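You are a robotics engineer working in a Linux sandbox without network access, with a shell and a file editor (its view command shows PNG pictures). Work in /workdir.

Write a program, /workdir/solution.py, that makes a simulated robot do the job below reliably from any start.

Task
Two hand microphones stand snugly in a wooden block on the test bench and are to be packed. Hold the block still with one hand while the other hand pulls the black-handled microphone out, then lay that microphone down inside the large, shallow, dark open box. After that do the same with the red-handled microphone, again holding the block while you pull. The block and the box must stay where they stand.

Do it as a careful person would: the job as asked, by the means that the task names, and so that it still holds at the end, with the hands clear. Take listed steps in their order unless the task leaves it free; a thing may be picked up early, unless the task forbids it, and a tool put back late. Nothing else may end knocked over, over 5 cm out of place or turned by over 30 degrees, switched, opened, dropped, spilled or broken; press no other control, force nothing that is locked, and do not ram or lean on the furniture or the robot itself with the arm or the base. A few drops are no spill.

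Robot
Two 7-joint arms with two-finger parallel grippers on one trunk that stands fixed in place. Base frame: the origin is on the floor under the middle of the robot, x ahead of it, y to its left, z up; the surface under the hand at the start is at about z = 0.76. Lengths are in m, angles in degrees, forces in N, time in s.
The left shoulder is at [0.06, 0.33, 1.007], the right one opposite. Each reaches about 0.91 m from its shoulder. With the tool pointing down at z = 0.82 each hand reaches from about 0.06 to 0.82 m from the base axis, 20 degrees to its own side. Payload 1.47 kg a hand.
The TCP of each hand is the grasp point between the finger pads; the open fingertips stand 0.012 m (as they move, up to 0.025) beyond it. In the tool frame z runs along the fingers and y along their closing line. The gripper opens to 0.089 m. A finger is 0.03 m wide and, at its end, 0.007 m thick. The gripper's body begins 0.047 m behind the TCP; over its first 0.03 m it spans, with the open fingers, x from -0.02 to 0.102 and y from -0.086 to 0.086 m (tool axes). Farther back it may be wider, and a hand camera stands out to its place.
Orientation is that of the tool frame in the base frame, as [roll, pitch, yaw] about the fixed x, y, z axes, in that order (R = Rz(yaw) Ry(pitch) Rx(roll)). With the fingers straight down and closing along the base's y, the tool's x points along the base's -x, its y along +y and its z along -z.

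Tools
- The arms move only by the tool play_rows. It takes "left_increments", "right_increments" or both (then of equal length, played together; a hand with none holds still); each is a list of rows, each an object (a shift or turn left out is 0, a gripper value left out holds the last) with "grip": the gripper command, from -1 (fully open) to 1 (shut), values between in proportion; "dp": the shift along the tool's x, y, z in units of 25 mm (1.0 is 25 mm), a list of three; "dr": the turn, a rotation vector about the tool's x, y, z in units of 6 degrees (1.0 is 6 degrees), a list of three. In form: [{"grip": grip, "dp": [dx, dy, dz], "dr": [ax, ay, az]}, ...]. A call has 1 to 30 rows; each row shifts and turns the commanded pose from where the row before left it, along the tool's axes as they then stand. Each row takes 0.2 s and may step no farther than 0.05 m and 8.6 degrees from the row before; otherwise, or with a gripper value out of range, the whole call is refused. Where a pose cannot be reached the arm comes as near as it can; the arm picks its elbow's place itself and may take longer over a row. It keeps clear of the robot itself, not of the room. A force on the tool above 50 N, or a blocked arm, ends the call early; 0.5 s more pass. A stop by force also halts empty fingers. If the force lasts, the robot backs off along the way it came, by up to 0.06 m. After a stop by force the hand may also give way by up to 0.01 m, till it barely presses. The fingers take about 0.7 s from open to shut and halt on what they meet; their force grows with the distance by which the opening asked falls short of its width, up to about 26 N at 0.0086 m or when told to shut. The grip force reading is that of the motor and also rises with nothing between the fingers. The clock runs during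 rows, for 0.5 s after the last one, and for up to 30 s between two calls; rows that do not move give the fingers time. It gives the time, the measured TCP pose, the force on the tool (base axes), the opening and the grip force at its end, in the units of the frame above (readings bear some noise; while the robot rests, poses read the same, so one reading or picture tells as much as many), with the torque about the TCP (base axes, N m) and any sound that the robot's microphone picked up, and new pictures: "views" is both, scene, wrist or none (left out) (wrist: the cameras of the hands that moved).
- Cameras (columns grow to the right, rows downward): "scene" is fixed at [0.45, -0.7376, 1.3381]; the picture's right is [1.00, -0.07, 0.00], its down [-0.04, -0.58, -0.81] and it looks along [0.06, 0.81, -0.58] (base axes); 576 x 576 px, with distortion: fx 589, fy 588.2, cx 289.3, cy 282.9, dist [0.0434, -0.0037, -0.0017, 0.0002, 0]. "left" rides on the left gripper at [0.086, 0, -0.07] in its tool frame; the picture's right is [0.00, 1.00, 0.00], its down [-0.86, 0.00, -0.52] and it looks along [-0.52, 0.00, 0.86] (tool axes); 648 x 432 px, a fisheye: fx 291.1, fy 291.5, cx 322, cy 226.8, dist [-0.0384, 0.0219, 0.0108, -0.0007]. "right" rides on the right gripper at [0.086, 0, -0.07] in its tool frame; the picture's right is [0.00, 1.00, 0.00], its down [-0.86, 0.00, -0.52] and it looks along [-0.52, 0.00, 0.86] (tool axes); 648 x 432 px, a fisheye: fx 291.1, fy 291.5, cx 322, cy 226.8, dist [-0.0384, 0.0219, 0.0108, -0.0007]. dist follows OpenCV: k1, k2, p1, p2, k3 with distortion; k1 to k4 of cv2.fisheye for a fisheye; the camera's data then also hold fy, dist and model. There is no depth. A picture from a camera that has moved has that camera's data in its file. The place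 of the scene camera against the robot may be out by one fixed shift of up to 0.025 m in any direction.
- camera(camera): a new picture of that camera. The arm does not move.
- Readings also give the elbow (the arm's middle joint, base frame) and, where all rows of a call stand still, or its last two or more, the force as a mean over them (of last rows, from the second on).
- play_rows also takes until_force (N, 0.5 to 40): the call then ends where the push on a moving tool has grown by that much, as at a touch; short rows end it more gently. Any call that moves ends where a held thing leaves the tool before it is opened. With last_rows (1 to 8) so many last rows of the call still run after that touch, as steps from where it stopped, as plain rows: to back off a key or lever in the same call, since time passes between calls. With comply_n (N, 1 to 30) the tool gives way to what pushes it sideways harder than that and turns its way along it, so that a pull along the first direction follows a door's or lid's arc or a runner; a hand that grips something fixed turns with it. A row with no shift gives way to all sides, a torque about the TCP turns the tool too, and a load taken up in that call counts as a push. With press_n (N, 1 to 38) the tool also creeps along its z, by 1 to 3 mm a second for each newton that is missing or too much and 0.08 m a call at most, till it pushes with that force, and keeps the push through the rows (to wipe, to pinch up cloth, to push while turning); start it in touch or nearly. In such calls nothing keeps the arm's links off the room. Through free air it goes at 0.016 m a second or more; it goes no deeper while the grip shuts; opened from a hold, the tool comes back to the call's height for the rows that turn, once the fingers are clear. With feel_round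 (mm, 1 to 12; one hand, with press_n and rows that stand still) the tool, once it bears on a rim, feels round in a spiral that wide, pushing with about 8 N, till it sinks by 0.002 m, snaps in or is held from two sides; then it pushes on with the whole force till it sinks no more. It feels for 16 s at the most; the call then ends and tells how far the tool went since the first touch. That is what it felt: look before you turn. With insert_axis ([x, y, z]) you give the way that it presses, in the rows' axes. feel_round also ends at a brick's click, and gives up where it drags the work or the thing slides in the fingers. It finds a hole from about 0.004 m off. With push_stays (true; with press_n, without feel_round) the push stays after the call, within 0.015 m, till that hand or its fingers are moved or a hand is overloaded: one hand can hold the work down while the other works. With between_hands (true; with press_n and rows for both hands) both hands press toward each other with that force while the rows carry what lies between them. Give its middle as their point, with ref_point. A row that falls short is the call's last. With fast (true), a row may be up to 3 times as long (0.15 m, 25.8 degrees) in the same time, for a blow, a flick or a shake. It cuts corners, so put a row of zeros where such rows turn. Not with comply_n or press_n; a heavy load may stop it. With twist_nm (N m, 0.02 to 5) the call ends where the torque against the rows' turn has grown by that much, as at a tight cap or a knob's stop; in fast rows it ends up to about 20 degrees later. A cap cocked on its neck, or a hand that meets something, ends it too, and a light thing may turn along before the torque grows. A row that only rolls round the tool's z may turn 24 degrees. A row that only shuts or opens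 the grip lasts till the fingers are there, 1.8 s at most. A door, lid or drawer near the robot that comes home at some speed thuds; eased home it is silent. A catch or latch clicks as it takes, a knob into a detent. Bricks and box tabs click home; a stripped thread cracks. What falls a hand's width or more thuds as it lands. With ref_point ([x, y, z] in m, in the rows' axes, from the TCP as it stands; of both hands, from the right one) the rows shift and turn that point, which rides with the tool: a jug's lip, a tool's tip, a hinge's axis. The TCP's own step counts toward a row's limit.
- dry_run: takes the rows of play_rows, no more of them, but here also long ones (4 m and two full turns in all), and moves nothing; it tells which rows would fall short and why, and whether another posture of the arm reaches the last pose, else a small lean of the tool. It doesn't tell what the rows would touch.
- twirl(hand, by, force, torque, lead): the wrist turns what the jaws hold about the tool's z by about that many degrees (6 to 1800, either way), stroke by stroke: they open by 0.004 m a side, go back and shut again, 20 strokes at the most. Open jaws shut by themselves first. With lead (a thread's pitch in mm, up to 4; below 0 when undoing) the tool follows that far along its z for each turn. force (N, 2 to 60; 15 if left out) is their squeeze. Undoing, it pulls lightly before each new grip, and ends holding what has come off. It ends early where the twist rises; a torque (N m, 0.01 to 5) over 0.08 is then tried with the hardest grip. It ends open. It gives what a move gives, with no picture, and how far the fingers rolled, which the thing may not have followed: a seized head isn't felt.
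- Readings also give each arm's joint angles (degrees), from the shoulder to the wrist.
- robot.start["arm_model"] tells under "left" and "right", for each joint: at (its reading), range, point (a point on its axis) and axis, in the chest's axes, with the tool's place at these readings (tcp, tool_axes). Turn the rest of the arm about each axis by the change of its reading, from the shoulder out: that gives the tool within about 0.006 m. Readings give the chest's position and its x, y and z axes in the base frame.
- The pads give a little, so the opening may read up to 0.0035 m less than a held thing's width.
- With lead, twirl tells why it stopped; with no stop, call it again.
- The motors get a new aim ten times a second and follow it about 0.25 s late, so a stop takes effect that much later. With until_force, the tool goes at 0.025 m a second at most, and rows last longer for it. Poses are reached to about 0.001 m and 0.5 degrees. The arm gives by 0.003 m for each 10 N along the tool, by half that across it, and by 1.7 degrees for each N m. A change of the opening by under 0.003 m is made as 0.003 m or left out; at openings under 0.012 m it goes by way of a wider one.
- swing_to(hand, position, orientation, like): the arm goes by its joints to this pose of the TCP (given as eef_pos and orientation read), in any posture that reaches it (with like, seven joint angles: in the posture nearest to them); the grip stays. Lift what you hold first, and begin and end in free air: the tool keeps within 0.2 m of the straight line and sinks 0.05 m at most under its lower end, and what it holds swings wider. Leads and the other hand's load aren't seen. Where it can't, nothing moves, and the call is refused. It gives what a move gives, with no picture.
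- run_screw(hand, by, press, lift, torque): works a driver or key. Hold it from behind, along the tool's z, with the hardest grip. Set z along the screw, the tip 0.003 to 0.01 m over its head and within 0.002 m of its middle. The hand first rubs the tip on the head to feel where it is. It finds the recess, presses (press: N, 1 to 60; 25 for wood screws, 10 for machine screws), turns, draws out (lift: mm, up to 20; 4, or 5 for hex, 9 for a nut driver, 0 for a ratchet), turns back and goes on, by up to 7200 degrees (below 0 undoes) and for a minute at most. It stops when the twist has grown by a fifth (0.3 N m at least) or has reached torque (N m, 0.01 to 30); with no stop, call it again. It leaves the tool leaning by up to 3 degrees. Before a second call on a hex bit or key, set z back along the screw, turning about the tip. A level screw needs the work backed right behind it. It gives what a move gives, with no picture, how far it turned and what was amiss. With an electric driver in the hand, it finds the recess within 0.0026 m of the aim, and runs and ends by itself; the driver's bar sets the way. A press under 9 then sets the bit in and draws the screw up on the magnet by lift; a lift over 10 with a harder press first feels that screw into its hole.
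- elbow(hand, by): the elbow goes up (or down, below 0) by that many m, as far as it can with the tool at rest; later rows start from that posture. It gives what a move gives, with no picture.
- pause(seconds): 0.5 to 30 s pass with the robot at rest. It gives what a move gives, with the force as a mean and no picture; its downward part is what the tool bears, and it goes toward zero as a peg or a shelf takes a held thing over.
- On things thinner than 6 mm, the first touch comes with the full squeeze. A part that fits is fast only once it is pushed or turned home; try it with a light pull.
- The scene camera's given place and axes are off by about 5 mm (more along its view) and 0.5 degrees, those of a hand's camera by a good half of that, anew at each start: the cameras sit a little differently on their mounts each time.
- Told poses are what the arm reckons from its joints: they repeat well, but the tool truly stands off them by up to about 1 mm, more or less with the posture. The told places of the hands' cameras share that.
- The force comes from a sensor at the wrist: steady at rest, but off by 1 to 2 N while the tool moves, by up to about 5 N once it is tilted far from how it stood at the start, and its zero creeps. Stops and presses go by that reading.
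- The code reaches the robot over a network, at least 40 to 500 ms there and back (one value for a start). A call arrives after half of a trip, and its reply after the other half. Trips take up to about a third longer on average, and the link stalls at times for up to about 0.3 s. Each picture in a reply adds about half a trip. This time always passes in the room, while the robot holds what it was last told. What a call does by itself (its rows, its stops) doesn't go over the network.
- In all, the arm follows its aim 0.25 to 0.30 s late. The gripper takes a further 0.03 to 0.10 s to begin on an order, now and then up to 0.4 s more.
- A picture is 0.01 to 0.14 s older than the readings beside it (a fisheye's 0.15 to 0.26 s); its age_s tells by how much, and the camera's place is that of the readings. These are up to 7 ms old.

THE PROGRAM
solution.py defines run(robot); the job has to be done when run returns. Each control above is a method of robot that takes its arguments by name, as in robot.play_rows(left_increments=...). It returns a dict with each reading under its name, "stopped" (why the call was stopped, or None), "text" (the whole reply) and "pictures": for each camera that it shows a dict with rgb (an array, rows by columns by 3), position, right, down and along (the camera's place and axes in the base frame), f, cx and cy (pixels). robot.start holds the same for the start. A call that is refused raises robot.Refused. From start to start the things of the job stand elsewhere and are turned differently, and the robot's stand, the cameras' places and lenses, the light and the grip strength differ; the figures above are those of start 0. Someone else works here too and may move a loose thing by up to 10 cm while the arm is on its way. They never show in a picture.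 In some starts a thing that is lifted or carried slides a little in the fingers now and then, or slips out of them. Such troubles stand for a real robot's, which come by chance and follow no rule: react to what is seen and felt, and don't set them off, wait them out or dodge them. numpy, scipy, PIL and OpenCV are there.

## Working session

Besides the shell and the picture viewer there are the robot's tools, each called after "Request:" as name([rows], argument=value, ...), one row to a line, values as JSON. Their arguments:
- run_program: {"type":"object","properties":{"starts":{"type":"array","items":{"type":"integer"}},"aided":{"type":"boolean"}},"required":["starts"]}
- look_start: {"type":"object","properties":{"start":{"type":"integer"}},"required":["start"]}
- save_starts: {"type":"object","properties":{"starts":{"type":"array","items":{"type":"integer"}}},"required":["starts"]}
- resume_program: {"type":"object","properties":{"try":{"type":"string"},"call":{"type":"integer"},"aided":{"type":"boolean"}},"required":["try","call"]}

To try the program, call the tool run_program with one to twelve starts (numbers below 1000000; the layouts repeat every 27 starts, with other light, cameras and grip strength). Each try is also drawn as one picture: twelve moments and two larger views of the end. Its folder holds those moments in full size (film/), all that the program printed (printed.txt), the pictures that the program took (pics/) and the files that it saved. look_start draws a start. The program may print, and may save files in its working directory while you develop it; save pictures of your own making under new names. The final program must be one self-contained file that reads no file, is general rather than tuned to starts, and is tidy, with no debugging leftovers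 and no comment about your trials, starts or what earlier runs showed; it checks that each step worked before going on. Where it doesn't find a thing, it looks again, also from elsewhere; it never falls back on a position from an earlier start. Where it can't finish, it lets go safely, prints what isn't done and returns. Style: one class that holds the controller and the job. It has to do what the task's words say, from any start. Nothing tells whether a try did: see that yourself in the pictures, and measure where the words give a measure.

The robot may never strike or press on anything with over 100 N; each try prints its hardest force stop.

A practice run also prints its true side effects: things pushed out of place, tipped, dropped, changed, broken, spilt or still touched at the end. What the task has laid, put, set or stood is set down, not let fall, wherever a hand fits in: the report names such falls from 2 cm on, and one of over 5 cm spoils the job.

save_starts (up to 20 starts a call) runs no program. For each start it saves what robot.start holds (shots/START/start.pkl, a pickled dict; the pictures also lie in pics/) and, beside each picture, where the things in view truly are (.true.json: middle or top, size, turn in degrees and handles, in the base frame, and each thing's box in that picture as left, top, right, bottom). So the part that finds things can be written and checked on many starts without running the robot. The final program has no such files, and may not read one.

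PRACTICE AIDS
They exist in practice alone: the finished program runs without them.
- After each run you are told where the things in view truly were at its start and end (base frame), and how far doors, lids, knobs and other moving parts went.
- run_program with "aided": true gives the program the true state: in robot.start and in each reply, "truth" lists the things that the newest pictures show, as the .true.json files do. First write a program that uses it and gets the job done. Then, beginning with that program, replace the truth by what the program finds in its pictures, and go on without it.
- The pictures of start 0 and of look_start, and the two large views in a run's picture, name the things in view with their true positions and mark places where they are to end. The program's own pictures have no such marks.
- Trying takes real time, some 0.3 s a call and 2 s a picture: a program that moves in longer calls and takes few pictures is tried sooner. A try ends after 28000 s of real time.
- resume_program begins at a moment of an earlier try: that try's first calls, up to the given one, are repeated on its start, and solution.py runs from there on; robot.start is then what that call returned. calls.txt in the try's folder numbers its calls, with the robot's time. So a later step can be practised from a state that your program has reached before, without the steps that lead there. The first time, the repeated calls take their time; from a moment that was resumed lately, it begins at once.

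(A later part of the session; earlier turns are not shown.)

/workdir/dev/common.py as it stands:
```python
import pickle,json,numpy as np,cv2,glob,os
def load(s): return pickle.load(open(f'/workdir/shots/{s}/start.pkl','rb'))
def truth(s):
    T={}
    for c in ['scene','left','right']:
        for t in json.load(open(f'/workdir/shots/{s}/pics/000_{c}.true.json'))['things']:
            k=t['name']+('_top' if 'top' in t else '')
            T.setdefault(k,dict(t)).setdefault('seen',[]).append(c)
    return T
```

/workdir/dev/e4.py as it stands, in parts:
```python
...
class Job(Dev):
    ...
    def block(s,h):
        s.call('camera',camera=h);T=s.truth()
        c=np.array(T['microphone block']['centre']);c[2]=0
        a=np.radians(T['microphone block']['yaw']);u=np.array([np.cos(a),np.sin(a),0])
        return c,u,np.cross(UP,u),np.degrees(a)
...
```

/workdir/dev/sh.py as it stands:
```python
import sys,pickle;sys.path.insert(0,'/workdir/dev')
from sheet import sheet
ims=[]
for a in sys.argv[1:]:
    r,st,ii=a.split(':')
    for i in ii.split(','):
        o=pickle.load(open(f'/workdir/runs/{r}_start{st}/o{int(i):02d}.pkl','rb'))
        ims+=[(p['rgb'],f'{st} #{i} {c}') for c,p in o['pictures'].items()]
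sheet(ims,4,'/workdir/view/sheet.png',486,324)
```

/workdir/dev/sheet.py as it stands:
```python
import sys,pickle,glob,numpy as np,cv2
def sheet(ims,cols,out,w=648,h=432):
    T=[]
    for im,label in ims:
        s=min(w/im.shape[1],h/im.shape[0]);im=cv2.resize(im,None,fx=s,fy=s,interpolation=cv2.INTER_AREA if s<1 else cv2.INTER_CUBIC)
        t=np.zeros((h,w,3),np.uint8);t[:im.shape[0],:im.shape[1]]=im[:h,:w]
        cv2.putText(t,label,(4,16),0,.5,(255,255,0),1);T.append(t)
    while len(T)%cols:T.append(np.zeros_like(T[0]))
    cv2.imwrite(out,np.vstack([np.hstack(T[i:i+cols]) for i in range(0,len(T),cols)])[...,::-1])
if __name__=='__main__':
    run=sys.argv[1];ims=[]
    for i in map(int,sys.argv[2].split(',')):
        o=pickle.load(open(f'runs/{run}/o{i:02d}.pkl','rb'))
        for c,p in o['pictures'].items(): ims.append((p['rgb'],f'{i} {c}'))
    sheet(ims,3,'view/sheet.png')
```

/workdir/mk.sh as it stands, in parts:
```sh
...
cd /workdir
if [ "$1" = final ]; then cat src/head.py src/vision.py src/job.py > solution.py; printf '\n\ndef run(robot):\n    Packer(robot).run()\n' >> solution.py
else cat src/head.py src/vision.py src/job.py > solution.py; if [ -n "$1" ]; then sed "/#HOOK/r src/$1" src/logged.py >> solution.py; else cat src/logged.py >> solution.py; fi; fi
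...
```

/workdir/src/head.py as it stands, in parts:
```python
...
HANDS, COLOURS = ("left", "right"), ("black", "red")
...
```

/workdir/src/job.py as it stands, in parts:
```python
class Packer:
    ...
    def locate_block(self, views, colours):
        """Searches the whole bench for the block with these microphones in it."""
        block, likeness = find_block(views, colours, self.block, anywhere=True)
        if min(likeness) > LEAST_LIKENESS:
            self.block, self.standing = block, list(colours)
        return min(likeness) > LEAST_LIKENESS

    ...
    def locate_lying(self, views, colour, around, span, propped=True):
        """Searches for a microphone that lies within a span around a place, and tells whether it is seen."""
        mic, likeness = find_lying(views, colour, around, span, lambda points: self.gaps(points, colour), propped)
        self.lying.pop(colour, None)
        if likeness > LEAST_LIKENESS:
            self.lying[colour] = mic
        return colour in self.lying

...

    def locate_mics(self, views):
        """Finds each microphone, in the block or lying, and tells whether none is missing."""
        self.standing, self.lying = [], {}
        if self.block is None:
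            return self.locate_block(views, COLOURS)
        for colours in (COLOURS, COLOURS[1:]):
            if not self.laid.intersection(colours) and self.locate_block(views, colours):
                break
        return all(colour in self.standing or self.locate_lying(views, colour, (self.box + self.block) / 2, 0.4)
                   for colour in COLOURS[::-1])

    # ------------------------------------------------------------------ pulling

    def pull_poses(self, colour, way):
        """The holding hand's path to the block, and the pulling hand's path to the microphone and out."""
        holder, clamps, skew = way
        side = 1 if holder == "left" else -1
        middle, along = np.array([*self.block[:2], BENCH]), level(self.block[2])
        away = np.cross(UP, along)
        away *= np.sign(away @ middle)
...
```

Request:
run_program(starts=[132,93,159,95,242,245,249,253], aided=true)

```text
start 132: the program ran to its end; ended at 181 s after 102 calls; force stops 0; side effects: none; picture: runs/016_start132/film.png
truly, at the start (base frame, m): microphone block middle [0.856, 0.106, 0.79], turned -75.0 degrees; black hand microphone middle [0.848, 0.135, 0.857], turned -75.0 degrees; flat gift box top [0.538, -0.16, 0.763], turned -145.0 degrees; red hand microphone middle [0.863, 0.077, 0.857], turned -75.0 degrees; flat gift box middle [0.538, -0.16, 0.778], turned -145.0 degrees; blue AA cell middle [0.723, -0.239, 0.767], turned -100.0 degrees; clear adapter pack middle [0.665, -0.346, 0.768], turned -144.0 degrees; sponge middle [0.583, -0.428, 0.776]; orange AA cell middle [0.75, -0.304, 0.767], turned -140.0 degrees; green AA cell middle [0.781, -0.194, 0.767], turned -121.0 degrees; white AA cell middle [0.785, -0.254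, 0.767], turned -157.0 degrees
truly, at the end (base frame, m): microphone block middle [0.856, 0.107, 0.79], turned -75.0 degrees; black hand microphone middle [0.561, -0.191, 0.783], turned -151.0 degrees; flat gift box top [0.539, -0.159, 0.763], turned -145.0 degrees; red hand microphone middle [0.517, -0.115, 0.785], turned -52.0 degrees; flat gift box middle [0.539, -0.159, 0.778], turned -145.0 degrees; blue AA cell middle [0.723, -0.239, 0.767], turned -100.0 degrees; clear adapter pack middle [0.665, -0.346, 0.768], turned -144.0 degrees; green AA cell middle [0.781, -0.194, 0.767], turned -121.0 degrees; orange AA cell middle [0.75, -0.304, 0.767], turned -140.0 degrees; sponge middle [0.583, -0.428, 0.776]; white AA cell middle [0.785, -0.254, 0.767], turned -157.0 degrees; cell test button middle [0.853, -0.165, 0.785], slid to -0.0 (shut 0.0, open 0.002); cell tester middle [0.877, -0.162, 0.776], turned -125.0 degrees
truly, parts that move: copy button slides from 0 (shut) to 2 (open) mm: -0 at the start, -0 to -0 on the way, -0 at the end; erase button slides from 0 (shut) to 2 (open) mm: -0 at the start, -0 to -0 on the way, -0 at the end; stop button slides from 0 (shut) to 2 (open) mm: -0 at the start, -0 to -0 on the way, -0 at the end; record button slides from 0 (shut) to 2 (open) mm: -0 at the start, -0 to -0 on the way, -0 at the end; backup drive power switch turns from -12 (shut) to 12 (open) degrees: -12 at the start, -12 to -12 on the way, -12 at the end; recorder power switch turns from -12 (shut) to 12 (open) degrees: -12 at the start, -12 to -12 on the way, -12 at the end; cell test button slides from 0 (shut) to 2 (open) mm: -0 at the start, -0 to -0 on the way, -0 at the end; cell tester cradle spring contact slides from 0 (shut) to 5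 (open) mm: -0 at the start, -0 to -0 on the way, -0 at the end
Trouble: dropped on purpose.
Both microphones lie in the box.

start 93: the program ran to its end; ended at 97 s after 55 calls; force stops 0; side effects: mic black on the floor; mic black was dropped, not set down; picture: runs/016_start93/film.png
truly, at the start (base frame, m): microphone block middle [0.82, 0.071, 0.79], turned -75.0 degrees; black hand microphone middle [0.812, 0.1, 0.857], turned -75.0 degrees; flat gift box top [0.564, -0.105, 0.763], turned 44.0 degrees; red hand microphone middle [0.828, 0.042, 0.857], turned -75.0 degrees; flat gift box middle [0.564, -0.105, 0.778], turned 44.0 degrees
truly, at the end (base frame, m): microphone block middle [0.82, 0.069, 0.79], turned -73.0 degrees; flat gift box top [0.564, -0.104, 0.763], turned 44.0 degrees; red hand microphone middle [0.828, 0.041, 0.857], turned -73.0 degrees; sponge middle [0.548, -0.463, 0.776]; clear adapter pack middle [0.629, -0.382, 0.768], turned -144.0 degrees; spare XLR plug middle [0.695, -0.638, 0.773], turned 39.0 degrees; parts bin middle [0.721, -0.636, 0.822], turned -135.0 degrees; spare red jack plug middle [0.714, -0.579, 0.771], turned 28.0 degrees
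truly, parts that move: recorder power switch turns from -12 (shut) to 12 (open) degrees: -12 at the start, -12 to -12 on the way, -12 at the end; record button slides from 0 (shut) to 2 (open) mm: -0 at the start, -0 to -0 on the way, -0 at the end; stop button slides from 0 (shut) to 2 (open) mm: -0 at the start, -0 to -0 on the way, -0 at the end; erase button slides from 0 (shut) to 2 (open) mm: -0 at the start, -0 to -0 on the way, -0 at the end; copy button slides from 0 (shut) to 2 (open) mm: -0 at the start, -0 to -0 on the way, -0 at the end; backup drive power switch turns from -12 (shut) to 12 (open) degrees: -12 at the start, -12 to -12 on the way, -12 at the end; level meter power button slides from 0 (shut) to 2 (open) mm: -0 at the start, -0 to -0 on the way, -0 at the end; cell tester cradle spring contact slides from 0 (shut) to 5 (open) mm: -0 at the start, -0 to -0 on the way, -0 at the end
Trouble: dropped on purpose.
Trouble: the fingers have no free way to the black microphone.
Trouble: the fingers have no free way to the black microphone.
Trouble: the fingers have no free way to the black microphone.
Not done: the black microphone is not packed.
Not done: the red microphone is not packed.

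start 159: the program ran to its end; ended at 206 s after 105 calls; force stops 0; side effects: none; picture: runs/016_start159/film.png
truly, at the start (base frame, m): microphone block middle [0.856, 0.106, 0.79], turned -75.0 degrees; black hand microphone middle [0.848, 0.135, 0.857], turned -75.0 degrees; flat gift box top [0.538, -0.16, 0.763], turned -145.0 degrees; red hand microphone middle [0.863, 0.077, 0.857], turned -75.0 degrees; flat gift box middle [0.538, -0.16, 0.778], turned -145.0 degrees; blue AA cell middle [0.723, -0.239, 0.767], turned -100.0 degrees; clear adapter pack middle [0.665, -0.346, 0.768], turned -144.0 degrees; sponge middle [0.583, -0.428, 0.776]; green AA cell middle [0.781, -0.194, 0.767], turned -121.0 degrees; orange AA cell middle [0.75, -0.304, 0.767], turned -140.0 degrees; white AA cell middle [0.785, -0.254, 0.767], turned -157.0 degrees
truly, at the end (base frame, m): microphone block middle [0.856, 0.107, 0.79], turned -75.0 degrees; black hand microphone middle [0.554, -0.181, 0.783], turned 31.0 degrees; flat gift box top [0.538, -0.16, 0.763], turned -145.0 degrees; red hand microphone middle [0.516, -0.136, 0.783], turned 32.0 degrees; flat gift box middle [0.538, -0.16, 0.778], turned -145.0 degrees; sponge middle [0.583, -0.428, 0.776]; blue AA cell middle [0.723, -0.239, 0.767], turned -100.0 degrees; green AA cell middle [0.781, -0.194, 0.767], turned -121.0 degrees; clear adapter pack middle [0.665, -0.346, 0.768], turned -144.0 degrees; orange AA cell middle [0.75, -0.304, 0.767], turned -140.0 degrees; white AA cell middle [0.785, -0.254, 0.767], turned -157.0 degrees; cell test button middle [0.853, -0.165, 0.785], slid to -0.0 (shut 0.0, open 0.002); spare XLR plug middle [0.73, -0.602, 0.773], turned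 39.0 degrees
truly, parts that move: recorder power switch turns from -12 (shut) to 12 (open) degrees: -12 at the start, -12 to -12 on the way, -12 at the end; record button slides from 0 (shut) to 2 (open) mm: -0 at the start, -0 to -0 on the way, -0 at the end; stop button slides from 0 (shut) to 2 (open) mm: -0 at the start, -0 to -0 on the way, -0 at the end; erase button slides from 0 (shut) to 2 (open) mm: -0 at the start, -0 to -0 on the way, -0 at the end; copy button slides from 0 (shut) to 2 (open) mm: -0 at the start, -0 to -0 on the way, -0 at the end; backup drive power switch turns from -12 (shut) to 12 (open) degrees: -12 at the start, -12 to -12 on the way, -12 at the end; cell test button slides from 0 (shut) to 2 (open) mm: -0 at the start, -0 to -0 on the way, -0 at the end; cell tester cradle spring contact slides from 0 (shut) to 5 (open) mm: -0 at the start, -0 to -0 on the way, -0 at the end
Trouble: dropped on purpose.
Both microphones lie in the box.

start 95: the program ran to its end; ended at 130 s after 71 calls; force stops 0; side effects: mic black was dropped, not set down; black hand microphone was let fall 10 cm into its place; picture: runs/016_start95/film.png
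truly, at the start (base frame, m): microphone block middle [0.785, 0.036, 0.79], turned -75.0 degrees; black hand microphone middle [0.777, 0.064, 0.857], turned -75.0 degrees; flat gift box top [0.482, -0.182, 0.763], turned 38.0 degrees; red hand microphone middle [0.793, 0.007, 0.857], turned -75.0 degrees; flat gift box middle [0.482, -0.182, 0.778], turned 38.0 degrees; blue AA cell middle [0.652, -0.31, 0.767], turned -100.0 degrees; clear adapter pack middle [0.594, -0.417, 0.768], turned -144.0 degrees; green AA cell middle [0.711, -0.265, 0.767], turned -121.0 degrees; sponge middle [0.513, -0.498, 0.776]; orange AA cell middle [0.679, -0.375, 0.767], turned -140.0 degrees; white AA cell middle [0.714, -0.325, 0.767], turned -157.0 degrees; cell test button middle [0.782, -0.236, 0.785], slid to -0.0 (shut 0.0, open 0.002); cell tester cradle spring contact middle [0.798, -0.203, 0.79], slid to -0.0 (shut 0.0, open 0.005)
truly, at the end (base frame, m): microphone block middle [0.785, 0.035, 0.79], turned -75.0 degrees; black hand microphone middle [0.509, -0.216, 0.783], turned -52.0 degrees; flat gift box top [0.482, -0.182, 0.763], turned 38.0 degrees; red hand microphone middle [0.793, 0.006, 0.857], turned -75.0 degrees; copy button middle [0.851, -0.103, 0.799], slid to -0.0 (shut 0.0, open 0.002); cell tester cradle spring contact middle [0.798, -0.203, 0.79], slid to -0.0 (shut 0.0, open 0.005); red memory card middle [0.873, -0.135, 0.795], turned -146.0 degrees; cell test button middle [0.782, -0.236, 0.785], slid to -0.0 (shut 0.0, open 0.002); backup drive power switch middle [0.887, -0.097, 0.8], turned to -12.0 degrees (shut -12.0, open 12.0); card backup drive middle [0.863, -0.12, 0.778], turned -146.0 degrees; green AA cell middle [0.711, -0.265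, 0.767], turned -121.0 degrees; cell tester middle [0.806, -0.233, 0.776], turned -125.0 degrees; erase button middle [0.934, -0.047, 0.805], slid to -0.0 (shut 0.0, open 0.002); record button middle [0.965, -0.005, 0.805], slid to -0.0 (shut 0.0, open 0.002); recorder power switch middle [0.982, 0.017, 0.806], turned to -12.0 degrees (shut -12.0, open 12.0); stop button middle [0.95, -0.026, 0.805], slid to -0.0 (shut 0.0, open 0.002)
truly, parts that move: cell test button slides from 0 (shut) to 2 (open) mm: -0 at the start, -0 to -0 on the way, -0 at the end; cell tester cradle spring contact slides from 0 (shut) to 5 (open) mm: -0 at the start, -0 to -0 on the way, -0 at the end; recorder power switch turns from -12 (shut) to 12 (open) degrees: -12 at the start, -12 to -12 on the way, -12 at the end; record button slides from 0 (shut) to 2 (open) mm: -0 at the start, -0 to -0 on the way, -0 at the end; stop button slides from 0 (shut) to 2 (open) mm: -0 at the start, -0 to -0 on the way, -0 at the end; erase button slides from 0 (shut) to 2 (open) mm: -0 at the start, -0 to -0 on the way, -0 at the end; copy button slides from 0 (shut) to 2 (open) mm: -0 at the start, -0 to -0 on the way, -0 at the end; backup drive power switch turns from -12 (shut) to 12 (open) degrees: -12 at the start, -12 to -12 on the way, -12 at the end
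Trouble: dropped on purpose.
Trouble: the black microphone is not seen in the block.
Trouble: the black microphone is not seen in the block.
Trouble: the black microphone is not seen in the block.
Not done: the black microphone is not packed.
Not done: the red microphone is not packed.

start 242: the program ran to its end; ended at 172 s after 96 calls; force stops 0; side effects: none; picture: runs/016_start242/film.png
truly, at the start (base frame, m): microphone block middle [0.785, 0.106, 0.79], turned -75.0 degrees; black hand microphone middle [0.777, 0.135, 0.857], turned -75.0 degrees; flat gift box top [0.446, -0.158, 0.763], turned 134.0 degrees; red hand microphone middle [0.793, 0.077, 0.857], turned -75.0 degrees; flat gift box middle [0.446, -0.158, 0.778], turned 134.0 degrees; blue AA cell middle [0.652, -0.239, 0.767], turned -100.0 degrees; clear adapter pack middle [0.594, -0.346, 0.768], turned -144.0 degrees; sponge middle [0.513, -0.428, 0.776]; orange AA cell middle [0.679, -0.304, 0.767], turned -140.0 degrees; green AA cell middle [0.711, -0.194, 0.767], turned -121.0 degrees; white AA cell middle [0.714, -0.254, 0.767], turned -157.0 degrees; cell test button middle [0.782, -0.165, 0.785], slid to -0.0 (shut 0.0, open 0.002); cell tester cradle spring contact middle [0.798, -0.132, 0.79], slid to -0.0 (shut 0.0, open 0.005)
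truly, at the end (base frame, m): microphone block middle [0.785, 0.106, 0.79], turned -75.0 degrees; black hand microphone middle [0.477, -0.134, 0.783], turned 70.0 degrees; flat gift box top [0.446, -0.158, 0.763], turned 134.0 degrees; red hand microphone middle [0.417, -0.186, 0.783], turned -135.0 degrees; flat gift box middle [0.446, -0.158, 0.778], turned 134.0 degrees; clear adapter pack middle [0.594, -0.346, 0.768], turned -144.0 degrees; blue AA cell middle [0.652, -0.239, 0.767], turned -100.0 degrees; record button middle [0.965, 0.065, 0.805], slid to -0.0 (shut 0.0, open 0.002); recorder power switch middle [0.982, 0.088, 0.806], turned to -12.0 degrees (shut -12.0, open 12.0); sponge middle [0.513, -0.428, 0.776]; stop button middle [0.95, 0.045, 0.805], slid to -0.0 (shut 0.0, open 0.002); erase button middle [0.934, 0.024, 0.805], slid to -0.0 (shut 0.0, open 0.002); copy button middle [0.851, -0.032, 0.799], slid to -0.0 (shut 0.0, open 0.002); backup drive power switch middle [0.887, -0.026, 0.8], turned to -12.0 degrees (shut -12.0, open 12.0); orange AA cell middle [0.679, -0.304, 0.767], turned -140.0 degrees; green AA cell middle [0.711, -0.194, 0.767], turned -121.0 degrees
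truly, parts that move: cell test button slides from 0 (shut) to 2 (open) mm: -0 at the start, -0 to -0 on the way, -0 at the end; cell tester cradle spring contact slides from 0 (shut) to 5 (open) mm: -0 at the start, -0 to -0 on the way, -0 at the end; recorder power switch turns from -12 (shut) to 12 (open) degrees: -12 at the start, -12 to -12 on the way, -12 at the end; record button slides from 0 (shut) to 2 (open) mm: -0 at the start, -0 to -0 on the way, -0 at the end; stop button slides from 0 (shut) to 2 (open) mm: -0 at the start, -0 to -0 on the way, -0 at the end; erase button slides from 0 (shut) to 2 (open) mm: -0 at the start, -0 to -0 on the way, -0 at the end; copy button slides from 0 (shut) to 2 (open) mm: -0 at the start, -0 to -0 on the way, -0 at the end; backup drive power switch turns from -12 (shut) to 12 (open) degrees: -12 at the start, -12 to -12 on the way, -12 at the end
Trouble: dropped on purpose.
Both microphones lie in the box.

start 245: the program ran to its end; ended at 156 s after 96 calls; force stops 0; side effects: mic red was dropped, not set down; red hand microphone was let fall 10 cm into its place; picture: runs/016_start245/film.png
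truly, at the start (base frame, m): microphone block middle [0.82, 0.071, 0.79], turned -75.0 degrees; black hand microphone middle [0.812, 0.1, 0.857], turned -75.0 degrees; flat gift box top [0.567, -0.102, 0.763], turned 42.0 degrees; red hand microphone middle [0.828, 0.042, 0.857], turned -75.0 degrees; flat gift box middle [0.567, -0.102, 0.778], turned 42.0 degrees; blue AA cell middle [0.687, -0.274, 0.767], turned -100.0 degrees; clear adapter pack middle [0.629, -0.382, 0.768], turned -144.0 degrees; sponge middle [0.548, -0.463, 0.776]; green AA cell middle [0.746, -0.23, 0.767], turned -121.0 degrees; orange AA cell middle [0.714, -0.339, 0.767], turned -140.0 degrees; white AA cell middle [0.75, -0.29, 0.767], turned -157.0 degrees
truly, at the end (base frame, m): microphone block middle [0.823, 0.07, 0.79], turned -75.0 degrees; black hand microphone middle [0.595, -0.13, 0.783], turned -48.0 degrees; flat gift box top [0.567, -0.102, 0.763], turned 42.0 degrees; red hand microphone middle [0.532, -0.073, 0.783], turned -48.0 degrees; flat gift box middle [0.567, -0.102, 0.778], turned 42.0 degrees; blue AA cell middle [0.687, -0.274, 0.767], turned -100.0 degrees; green AA cell middle [0.746, -0.23, 0.767], turned -121.0 degrees; white AA cell middle [0.75, -0.29, 0.767], turned -157.0 degrees; cell test button middle [0.818, -0.201, 0.785], slid to -0.0 (shut 0.0, open 0.002); cell tester cradle spring contact middle [0.833, -0.167, 0.79], slid to -0.0 (shut 0.0, open 0.005); clear adapter pack middle [0.629, -0.382, 0.768], turned -144.0 degrees; orange AA cell middle [0.714, -0.339, 0.767], turned -140.0 degrees; cell tester middle [0.841, -0.198, 0.776], turned -125.0 degrees; copy button middle [0.886, -0.067, 0.799], slid to -0.0 (shut 0.0, open 0.002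)
truly, parts that move: recorder power switch turns from -12 (shut) to 12 (open) degrees: -12 at the start, -12 to -12 on the way, -12 at the end; record button slides from 0 (shut) to 2 (open) mm: -0 at the start, -0 to -0 on the way, -0 at the end; stop button slides from 0 (shut) to 2 (open) mm: -0 at the start, -0 to -0 on the way, -0 at the end; erase button slides from 0 (shut) to 2 (open) mm: -0 at the start, -0 to -0 on the way, -0 at the end; copy button slides from 0 (shut) to 2 (open) mm: -0 at the start, -0 to -0 on the way, -0 at the end; backup drive power switch turns from -12 (shut) to 12 (open) degrees: -12 at the start, -12 to -12 on the way, -12 at the end; cell tester cradle spring contact slides from 0 (shut) to 5 (open) mm: -0 at the start, -0 to -0 on the way, -0 at the end; cell test button slides from 0 (shut) to 2 (open) mm: -0 at the start, -0 to -0 on the way, -0 at the end
Trouble: dropped on purpose.
Both microphones lie in the box.

start 249: the program ran to its end; ended at 168 s after 96 calls; force stops 0; side effects: none; picture: runs/016_start249/film.png
truly, at the start (base frame, m): microphone block middle [0.785, 0.036, 0.79], turned -75.0 degrees; black hand microphone middle [0.777, 0.064, 0.857], turned -75.0 degrees; flat gift box top [0.441, -0.279, 0.763], turned 50.0 degrees; red hand microphone middle [0.793, 0.007, 0.857], turned -75.0 degrees; flat gift box middle [0.441, -0.279, 0.778], turned 50.0 degrees; blue AA cell middle [0.652, -0.31, 0.767], turned -100.0 degrees; clear adapter pack middle [0.594, -0.417, 0.768], turned -144.0 degrees; orange AA cell middle [0.679, -0.375, 0.767], turned -140.0 degrees; green AA cell middle [0.711, -0.265, 0.767], turned -121.0 degrees; white AA cell middle [0.714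, -0.325, 0.767], turned -157.0 degrees; sponge middle [0.513, -0.498, 0.776]; cell test button middle [0.782, -0.236, 0.785], slid to -0.0 (shut 0.0, open 0.002); insulating tape middle [0.778, -0.396, 0.769], turned -135.0 degrees; cell tester middle [0.806, -0.233, 0.776], turned -125.0 degrees; stubby screwdriver middle [0.728, -0.502, 0.776], turned -125.0 degrees; copy button middle [0.851, -0.103, 0.799], slid to -0.0 (shut 0.0, open 0.002)
truly, at the end (base frame, m): microphone block middle [0.785, 0.035, 0.79], turned -76.0 degrees; black hand microphone middle [0.472, -0.302, 0.783], turned 140.0 degrees; flat gift box top [0.441, -0.279, 0.763], turned 50.0 degrees; red hand microphone middle [0.397, -0.261, 0.783], turned -41.0 degrees; flat gift box middle [0.441, -0.279, 0.778], turned 50.0 degrees; record button middle [0.965, -0.005, 0.805], slid to -0.0 (shut 0.0, open 0.002); recorder power switch middle [0.982, 0.017, 0.806], turned to -12.0 degrees (shut -12.0, open 12.0); stop button middle [0.95, -0.026, 0.805], slid to -0.0 (shut 0.0, open 0.002); erase button middle [0.934, -0.047, 0.805], slid to -0.0 (shut 0.0, open 0.002); blue AA cell middle [0.652, -0.31, 0.767], turned -100.0 degrees; clear adapter pack middle [0.594, -0.417, 0.768], turned -144.0 degrees; copy button middle [0.851, -0.103, 0.799], slid to -0.0 (shut 0.0, open 0.002); sponge middle [0.513, -0.498, 0.776]; backup drive power switch middle [0.887, -0.097, 0.8], turned to -12.0 degrees (shut -12.0, open 12.0); card backup drive middle [0.863, -0.12, 0.778], turned -146.0 degrees; field recorder middle [0.984, -0.037, 0.781], turned -127.0 degrees
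truly, parts that move: cell test button slides from 0 (shut) to 2 (open) mm: -0 at the start, -0 to -0 on the way, -0 at the end; copy button slides from 0 (shut) to 2 (open) mm: -0 at the start, -0 to -0 on the way, -0 at the end; backup drive power switch turns from -12 (shut) to 12 (open) degrees: -12 at the start, -12 to -12 on the way, -12 at the end; recorder power switch turns from -12 (shut) to 12 (open) degrees: -12 at the start, -12 to -12 on the way, -12 at the end; record button slides from 0 (shut) to 2 (open) mm: -0 at the start, -0 to -0 on the way, -0 at the end; stop button slides from 0 (shut) to 2 (open) mm: -0 at the start, -0 to -0 on the way, -0 at the end; erase button slides from 0 (shut) to 2 (open) mm: -0 at the start, -0 to -0 on the way, -0 at the end; level meter power button slides from 0 (shut) to 2 (open) mm: -0 at the start, -0 to -0 on the way, -0 at the end
Trouble: dropped on purpose.
Both microphones lie in the box.

start 253: the program ran to its end; ended at 148 s after 90 calls; force stops 0; side effects: mic red was dropped, not set down; red hand microphone was let fall 13 cm into its place; picture: runs/016_start253/film.png
truly, at the start (base frame, m): microphone block middle [0.785, 0.036, 0.79], turned -75.0 degrees; black hand microphone middle [0.777, 0.064, 0.857], turned -75.0 degrees; flat gift box top [0.521, -0.159, 0.763], turned 49.0 degrees; red hand microphone middle [0.793, 0.007, 0.857], turned -75.0 degrees; flat gift box middle [0.521, -0.159, 0.778], turned 49.0 degrees; blue AA cell middle [0.652, -0.31, 0.767], turned -100.0 degrees; clear adapter pack middle [0.594, -0.417, 0.768], turned -144.0 degrees; green AA cell middle [0.711, -0.265, 0.767], turned -121.0 degrees; orange AA cell middle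 [0.679, -0.375, 0.767], turned -140.0 degrees; white AA cell middle [0.714, -0.325, 0.767], turned -157.0 degrees; sponge middle [0.513, -0.498, 0.776]; cell test button middle [0.782, -0.236, 0.785], slid to -0.0 (shut 0.0, open 0.002)
truly, at the end (base frame, m): microphone block middle [0.785, 0.035, 0.79], turned -75.0 degrees; black hand microphone middle [0.552, -0.184, 0.783], turned -41.0 degrees; flat gift box top [0.521, -0.159, 0.763], turned 49.0 degrees; red hand microphone middle [0.706, -0.105, 0.779], turned 75.0 degrees; sponge middle [0.513, -0.498, 0.776]; clear adapter pack middle [0.594, -0.417, 0.768], turned -144.0 degrees; spare red jack plug middle [0.679, -0.614, 0.771], turned 28.0 degrees; spare XLR plug middle [0.659, -0.673, 0.773], turned 39.0 degrees; orange AA cell middle [0.679, -0.375, 0.767], turned -140.0 degrees; parts bin middle [0.686, -0.672, 0.822], turned -135.0 degrees; blue AA cell middle [0.652, -0.31, 0.767], turned -100.0 degrees; stubby screwdriver middle [0.728, -0.502, 0.776], turned -125.0 degrees
truly, parts that move: cell test button slides from 0 (shut) to 2 (open) mm: -0 at the start, -0 to -0 on the way, -0 at the end; recorder power switch turns from -12 (shut) to 12 (open) degrees: -12 at the start, -12 to -12 on the way, -12 at the end; record button slides from 0 (shut) to 2 (open) mm: -0 at the start, -0 to -0 on the way, -0 at the end; stop button slides from 0 (shut) to 2 (open) mm: -0 at the start, -0 to -0 on the way, -0 at the end; erase button slides from 0 (shut) to 2 (open) mm: -0 at the start, -0 to -0 on the way, -0 at the end; copy button slides from 0 (shut) to 2 (open) mm: -0 at the start, -0 to -0 on the way, -0 at the end; backup drive power switch turns from -12 (shut) to 12 (open) degrees: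 -12 at the start, -12 to -12 on the way, -12 at the end; level meter power button slides from 0 (shut) to 2 (open) mm: -0 at the start, -0 to -0 on the way, -0 at the end
Trouble: dropped on purpose.
Trouble: the fingers have no free way to the red microphone.
Trouble: the fingers have no free way to the red microphone.
Trouble: the fingers have no free way to the red microphone.
Not done: the red microphone is not packed.
```

```bash
cd /workdir && cat dev/after.sh; for s in 93 95 253; do echo "== $s"; dev/after.sh 016 $s 40 'SEE|!!|picture'; done
```

```text
#!/bin/bash
# after.sh run start [n] [regex]: the log from the first trouble on
awk '/!!DROP|!!PRINT/{f=1} f' /workdir/runs/$1_start$2/log.txt | grep -E "${4:-SEE find_lying|!!|pick_up|lay/l|lay/grip|inhand}" | grep -v picture | sed -E 's/ q=\[.*\]//; s/play_rows //; s/\[[-0-9. e]+\] like/like/; s/ +/ /g; s/stopped in row.*asked/touch/; s/cpu.*//' | cut -c1-150 | head -${3:-40}
== 93
!!DROP black 0.37838512190144596 [0.6821 0.0073 0.9256]
!!PRINT Trouble: dropped on purpose.
!!RECOVER
 SEE find_box 3 like 1.00 err 0.8 mm -0.7 deg 
 SEE find_block ('black', 'red') 3 like 0.04 err 2.2 mm -1.2 deg 
 SEE find_block ('red',) 3 like 0.74 err 2.5 mm -1.3 deg 
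 SEE find_lying black 3 like 0.60 err 885.2 mm along 421 across -258 up 764 tilt 86/85 
!!PRINT Trouble: the fingers have no free way to the black microphone.
!!RECOVER
 SEE find_box 3 like 1.00 err 2.7 mm -0.6 deg 
 SEE find_block ('black', 'red') 3 like 0.04 err 2.4 mm -1.0 deg 
 SEE find_block ('red',) 3 like 0.75 err 2.8 mm -1.3 deg 
 SEE find_lying black 3 like 0.56 err 893.6 mm along 447 across -256 up 764 tilt 85/85 
!!PRINT Trouble: the fingers have no free way to the black microphone.
!!RECOVER
 SEE find_box 3 like 1.00 err 3.4 mm -0.7 deg 
 SEE find_block ('black', 'red') 3 like 0.03 err 3.0 mm -1.2 deg 
 SEE find_block ('red',) 3 like 0.75 err 3.2 mm -0.9 deg 
 SEE find_lying black 3 like 0.57 err 892.6 mm along 438 across -261 up 764 tilt 86/85 
!!PRINT Trouble: the fingers have no free way to the black microphone.
!!PRINT Not done: the black microphone is not packed.
!!PRINT Not done: the red microphone is not packed.
== 95
!!DROP black 1 [ 0.516 -0.2034 0.8969]
!!PRINT Trouble: dropped on purpose.
!!RECOVER
 SEE find_box 3 like 0.93 err 0.9 mm 1.0 deg 
 SEE find_block ('black', 'red') 3 like 0.53 err 31.2 mm -69.1 deg 
 SEE find_block ['black', 'red'] 2 like 0.25 err 1.6 mm 1.0 deg 
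!!PRINT Trouble: the black microphone is not seen in the block.
!!RECOVER
 SEE find_box 3 like 0.93 err 3.5 mm 1.1 deg 
 SEE find_block ('black', 'red') 3 like 0.52 err 31.8 mm -68.9 deg 
 SEE find_block ['black', 'red'] 2 like 0.25 err 0.6 mm 1.4 deg 
!!PRINT Trouble: the black microphone is not seen in the block.
!!RECOVER
 SEE find_box 3 like 0.98 err 3.3 mm 1.2 deg 
 SEE find_block ('black', 'red') 3 like 0.52 err 31.5 mm -69.3 deg 
 SEE find_block ['black', 'red'] 2 like 0.25 err 0.3 mm 1.1 deg 
!!PRINT Trouble: the black microphone is not seen in the block.
!!PRINT Not done: the black microphone is not packed.
!!PRINT Not done: the red microphone is not packed.
== 253
!!DROP red 0.17890662704056726 [ 0.6724 -0.0334 0.9335]
!!PRINT Trouble: dropped on purpose.
!!RECOVER
 SEE find_box 3 like 0.94 err 4.0 mm 0.1 deg 
 SEE find_block ('red',) 3 like 0.10 err 2.3 mm -1.7 deg 
 SEE find_lying red 3 like 0.90 err 6.2 mm along 5 across 2 up 4 tilt 85/86 
 SEE find_lying black 3 like 0.87 err 9.4 mm along 9 across -0 up -0 tilt 86/85 
!!PRINT Trouble: the fingers have no free way to the red microphone.
!!RECOVER
 SEE find_box 3 like 0.95 err 4.0 mm 0.0 deg 
 SEE find_block ('red',) 3 like 0.39 err 161.8 mm -29.9 deg 
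 SEE find_lying red 3 like 0.90 err 6.7 mm along 3 across 2 up 6 tilt 84/86 
 SEE find_lying black 3 like 0.86 err 10.4 mm along 10 across 0 up -0 tilt 86/85 
!!PRINT Trouble: the fingers have no free way to the red microphone.
!!RECOVER
 SEE find_box 3 like 0.94 err 3.8 mm 0.2 deg 
 SEE find_block ('red',) 3 like 0.11 err 2.6 mm -2.6 deg 
 SEE find_lying red 3 like 0.90 err 5.7 mm along 4 across 3 up 4 tilt 85/86 
 SEE find_lying black 3 like 0.87 err 9.8 mm along 10 across 0 up -0 tilt 86/85 
!!PRINT Trouble: the fingers have no free way to the red microphone.
!!PRINT Not done: the red microphone is not packed.
```

```bash
cd /workdir && grep -n picture runs/016_start253/log.txt | sed -n '18,26p'; grep -n picture runs/016_start95/log.txt | sed -n '7,12p';  python3 dev/sh.py 016:253:19,20,21 016:95:7,8,9 016:93:7,8,9
```

```text
59:  picture 18 pull/check_block/look right
84:  picture 19 recover/recover/look_around/look scene
87:  picture 20 recover/recover/look_around/look left
88:  picture 21 recover/recover/look_around/look right
98:  picture 22 recover/recover/look_around/look scene
101:  picture 23 recover/recover/look_around/look left
102:  picture 24 recover/recover/look_around/look right
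112:  picture 25 recover/recover/look_around/look scene
115:  picture 26 recover/recover/look_around/look left
43:  picture 7 recover/recover/look_around/look scene
46:  picture 8 recover/recover/look_around/look left
47:  picture 9 recover/recover/look_around/look right
54:  picture 10 pull/check_block/look left
55:  picture 11 pull/check_block/look right
62:  picture 12 recover/recover/look_around/look scene
```

View /workdir/view/sheet.png

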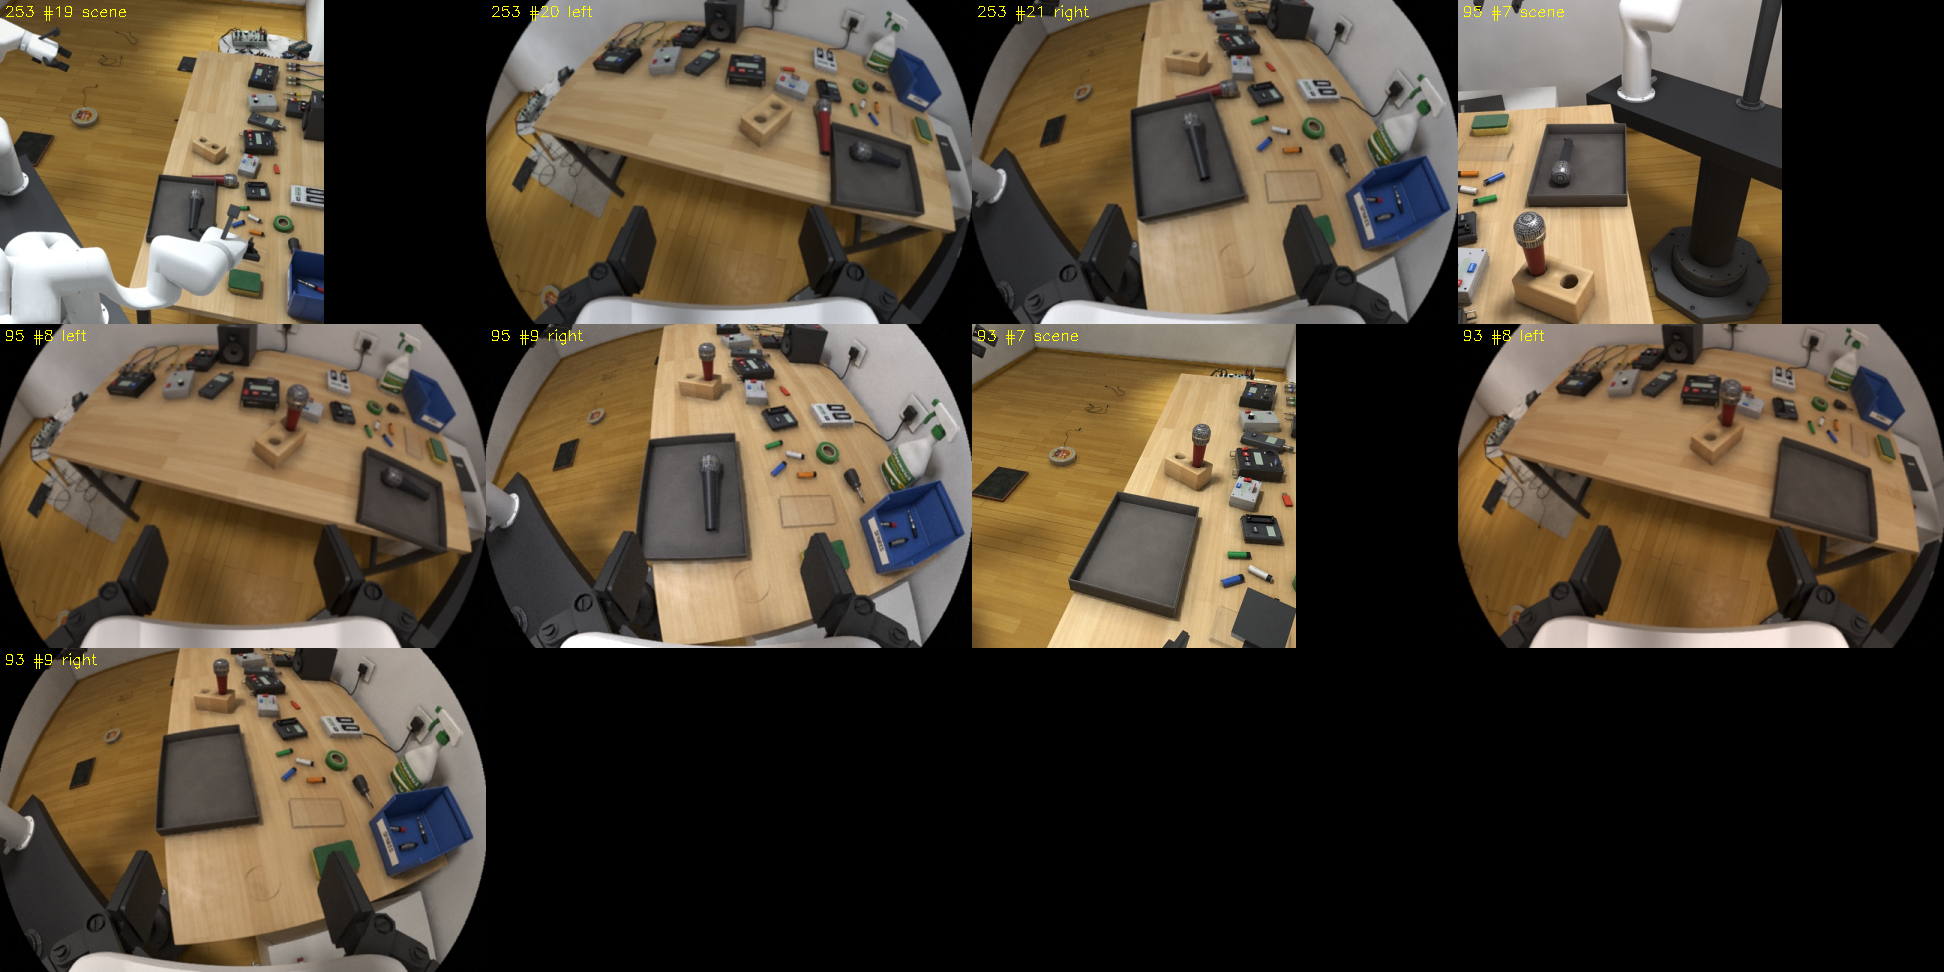

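```bash
cd /workdir && python3 - <<'E'
s=open('src/job.py').read()
a=s.index("    def locate_mics(self, views):");b=s.index("    # ------------------------------------------------------------------ pulling")
s=s[:a]+'''    def locate_mics(self, views):
        """Finds each microphone, in the block or lying, and tells whether none is missing.

        One that was pulled out is first sought lying, though it may have slid back into the block.
        """
        def lies(colour):
            return self.block is not None and self.locate_lying(views, colour, (self.box + self.block) / 2, 0.4)

        self.lying = {}
        sought = [colour for colour in COLOURS if colour in self.standing or not lies(colour)]
        while sought and (self.laid.intersection(sought) or not self.locate_block(views, sought)):
            if not lies(sought.pop(0)):
                return False
        self.standing = sought
        return True

'''+s[b:]
open('src/job.py','w').write(s)
E
cat dev/t_stress.py | head -80; cat dev/fake.py | head -120
```

```text
"planning under wrong estimates and random interruptions"
from fake import *
rng=np.random.default_rng(int(sys.argv[1]));bad=0;N=int(sys.argv[2])
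class S(Fake):
    def check_block(s,*a): s.block=s.tb+np.r_[rng.normal(0,.002,2),rng.normal(0,.03)];s.tick()
    def check_box(s,*a): s.box=s.tx+np.r_[rng.normal(0,.007,2),rng.normal(0,.015)]
    def check_held(s,h): s.tick()
    def tick(s):
        s.n+=1
        if s.n==s.stop: raise KeyError('stop')
    def call(s,*a,**k): pass
    def holds_mic(s,h): return s.keeps
    def locate_box(s,*a): return True
    def look(s,*a): return list(a)
    def locate_mics(s,*a):
        s.tries+=1
        if s.tries<s.rounds: return False
        for c in COLOURS:
            if c not in s.standing and c not in s.lying:
                t=rng.uniform(.3,1.2)
                for _ in range(200):
                    sp=np.r_[(s.tb*(1-t)+s.tx*t)[:2]+rng.normal(0,.04,2),rng.uniform(0,6.28),np.radians(LYING_RISE)];m=lying_mic(sp);C,r=mic_balls(*m)
                    if (s.gaps(C,c)-r).min()>0: break
                s.lying[c]=m;s.out.append('drop%s'%(s.gaps(C,c)-r).min().round(3)+str(s.in_box(c)))
        return True
for k in range(N):
    st=int(rng.choice([24,25,rng.integers(27),rng.integers(27),rng.integers(27)]));f=S(st);f.tb,f.tx=f.block.copy(),f.box.copy()
    f.block=f.tb+np.r_[rng.normal(0,.009,2),rng.normal(0,.05)];f.box=f.tx+np.r_[rng.normal(0,.01,2),rng.normal(0,.02)]
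    f.n=0;f.tries=0;f.rounds=rng.choice([1,1,2]);f.stop=int(rng.integers(1,13)) if len(sys.argv)>3 else -1;f.keeps=rng.random()<.25;t=time.time()
    try:
        try: f.pack()
        except KeyError: f.out.append('STOP%d'%f.stop);f.recover();f.pack()
    except RuntimeError as e: bad+=1;print(st,e,'|',*[o for o in f.out if o[0]!='['],round(time.time()-t),flush=True)
    else:
        if f.low<.012: print(st,'low ease %.3f'%f.low,flush=True)
print('bad',bad,'of',N)
"offline kinematic stand-in for the robot, to test planning"
import sys,os,time,numpy as np
sys.path.insert(0,'/workdir/dev')
from common import load,truth
from scipy.spatial.transform import Rotation
ns={};exec(''.join(open(f'/workdir/src/{n}.py').read() for n in('head','vision','job')),ns);globals().update({k:v for k,v in ns.items() if not k.startswith('__')})
class Fake(Packer):
    def __init__(s,st,dblock=(0,0,0),dbox=(0,0,0)):
        class R: start=load(st);Refused=KeyError
        Packer.__init__(s,R);s.state=dict(s.state);T=truth(st)
        f=lambda n:np.array([*T[n]['centre'][:2],np.radians(T[n]['yaw'])])
        s.block,s.box=f('microphone block')+dblock,f('flat gift box')+dbox;s.out=[];s.low=1
    def set(s,h,q):
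        p,R,P,_=forward(s.arms[h],q);s.state[h+'_eef_pos']=p[0];s.state[h+'_orientation']=Rotation.from_matrix(R[0]).as_euler('xyz',degrees=True);s.state[h+'_joint angles']=np.degrees(q[0])
    def move(s,h,*path,**k):
        q,e=follow(s.arms[h],s.joints(h),[s.pose(h),*path]);s.set(h,q);s.low=min(s.low,e[0])
        if e[0]<=0: raise RuntimeError('short '+sys._getframe(1).f_code.co_name)
    def swing(s,h,pose,P):
        if not P: raise RuntimeError('no posture')
        s.out.append(h[0]);s.set(h,P[0][None])
    def grip(s,h,w): s.state[h+'_opening']=w;return .07
    def touch(s,h,d,f): s.move(h,shifted(s.pose(h),-(d-(.01 if d!=.05 else 0))*UP));return True
    def rows(s,h,path,step): return path
    def play(s,h,path,**k):
        if path and isinstance(path[0],tuple): s.move(h,*path)
    def check_held(s,h): pass
    def look(s,*a): return a
    def check_block(s,*a): pass
    def check_box(s,*a): s.out.append('lean%d'%round(np.degrees(np.arcsin(s.pose(s.carrier)[1][2,1]))))
    def locate_lying(s,V,c,*a):
        if c not in s.lying:
            p,R=s.pose(V[0]);ax=R@(s.grasp[0]*tool_axes(UP,level(0.),GRASP_PITCH)[2]);s.lying[c]=(p+GRASP_DEPTH*R[:,2]-.1*UP-s.grasp[1]*ax,ax);s.out.append(str(in_axes_of(s.box,s.lying[c][0]).round(3)))
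        return True
    def get_ready(s,c):
        w=Packer.get_ready(s,c);s.out.append(str(w).replace(' ',''));return w
if __name__=='__main__':
    for st in map(int,sys.argv[1:]):
        f=Fake(st);t=time.time()
        try:f.pack()
        except RuntimeError as e:f.out.append('FAIL '+str(e))
        print(st,round(time.time()-t),'ease %.3f'%f.low,*f.out,flush=True)
```

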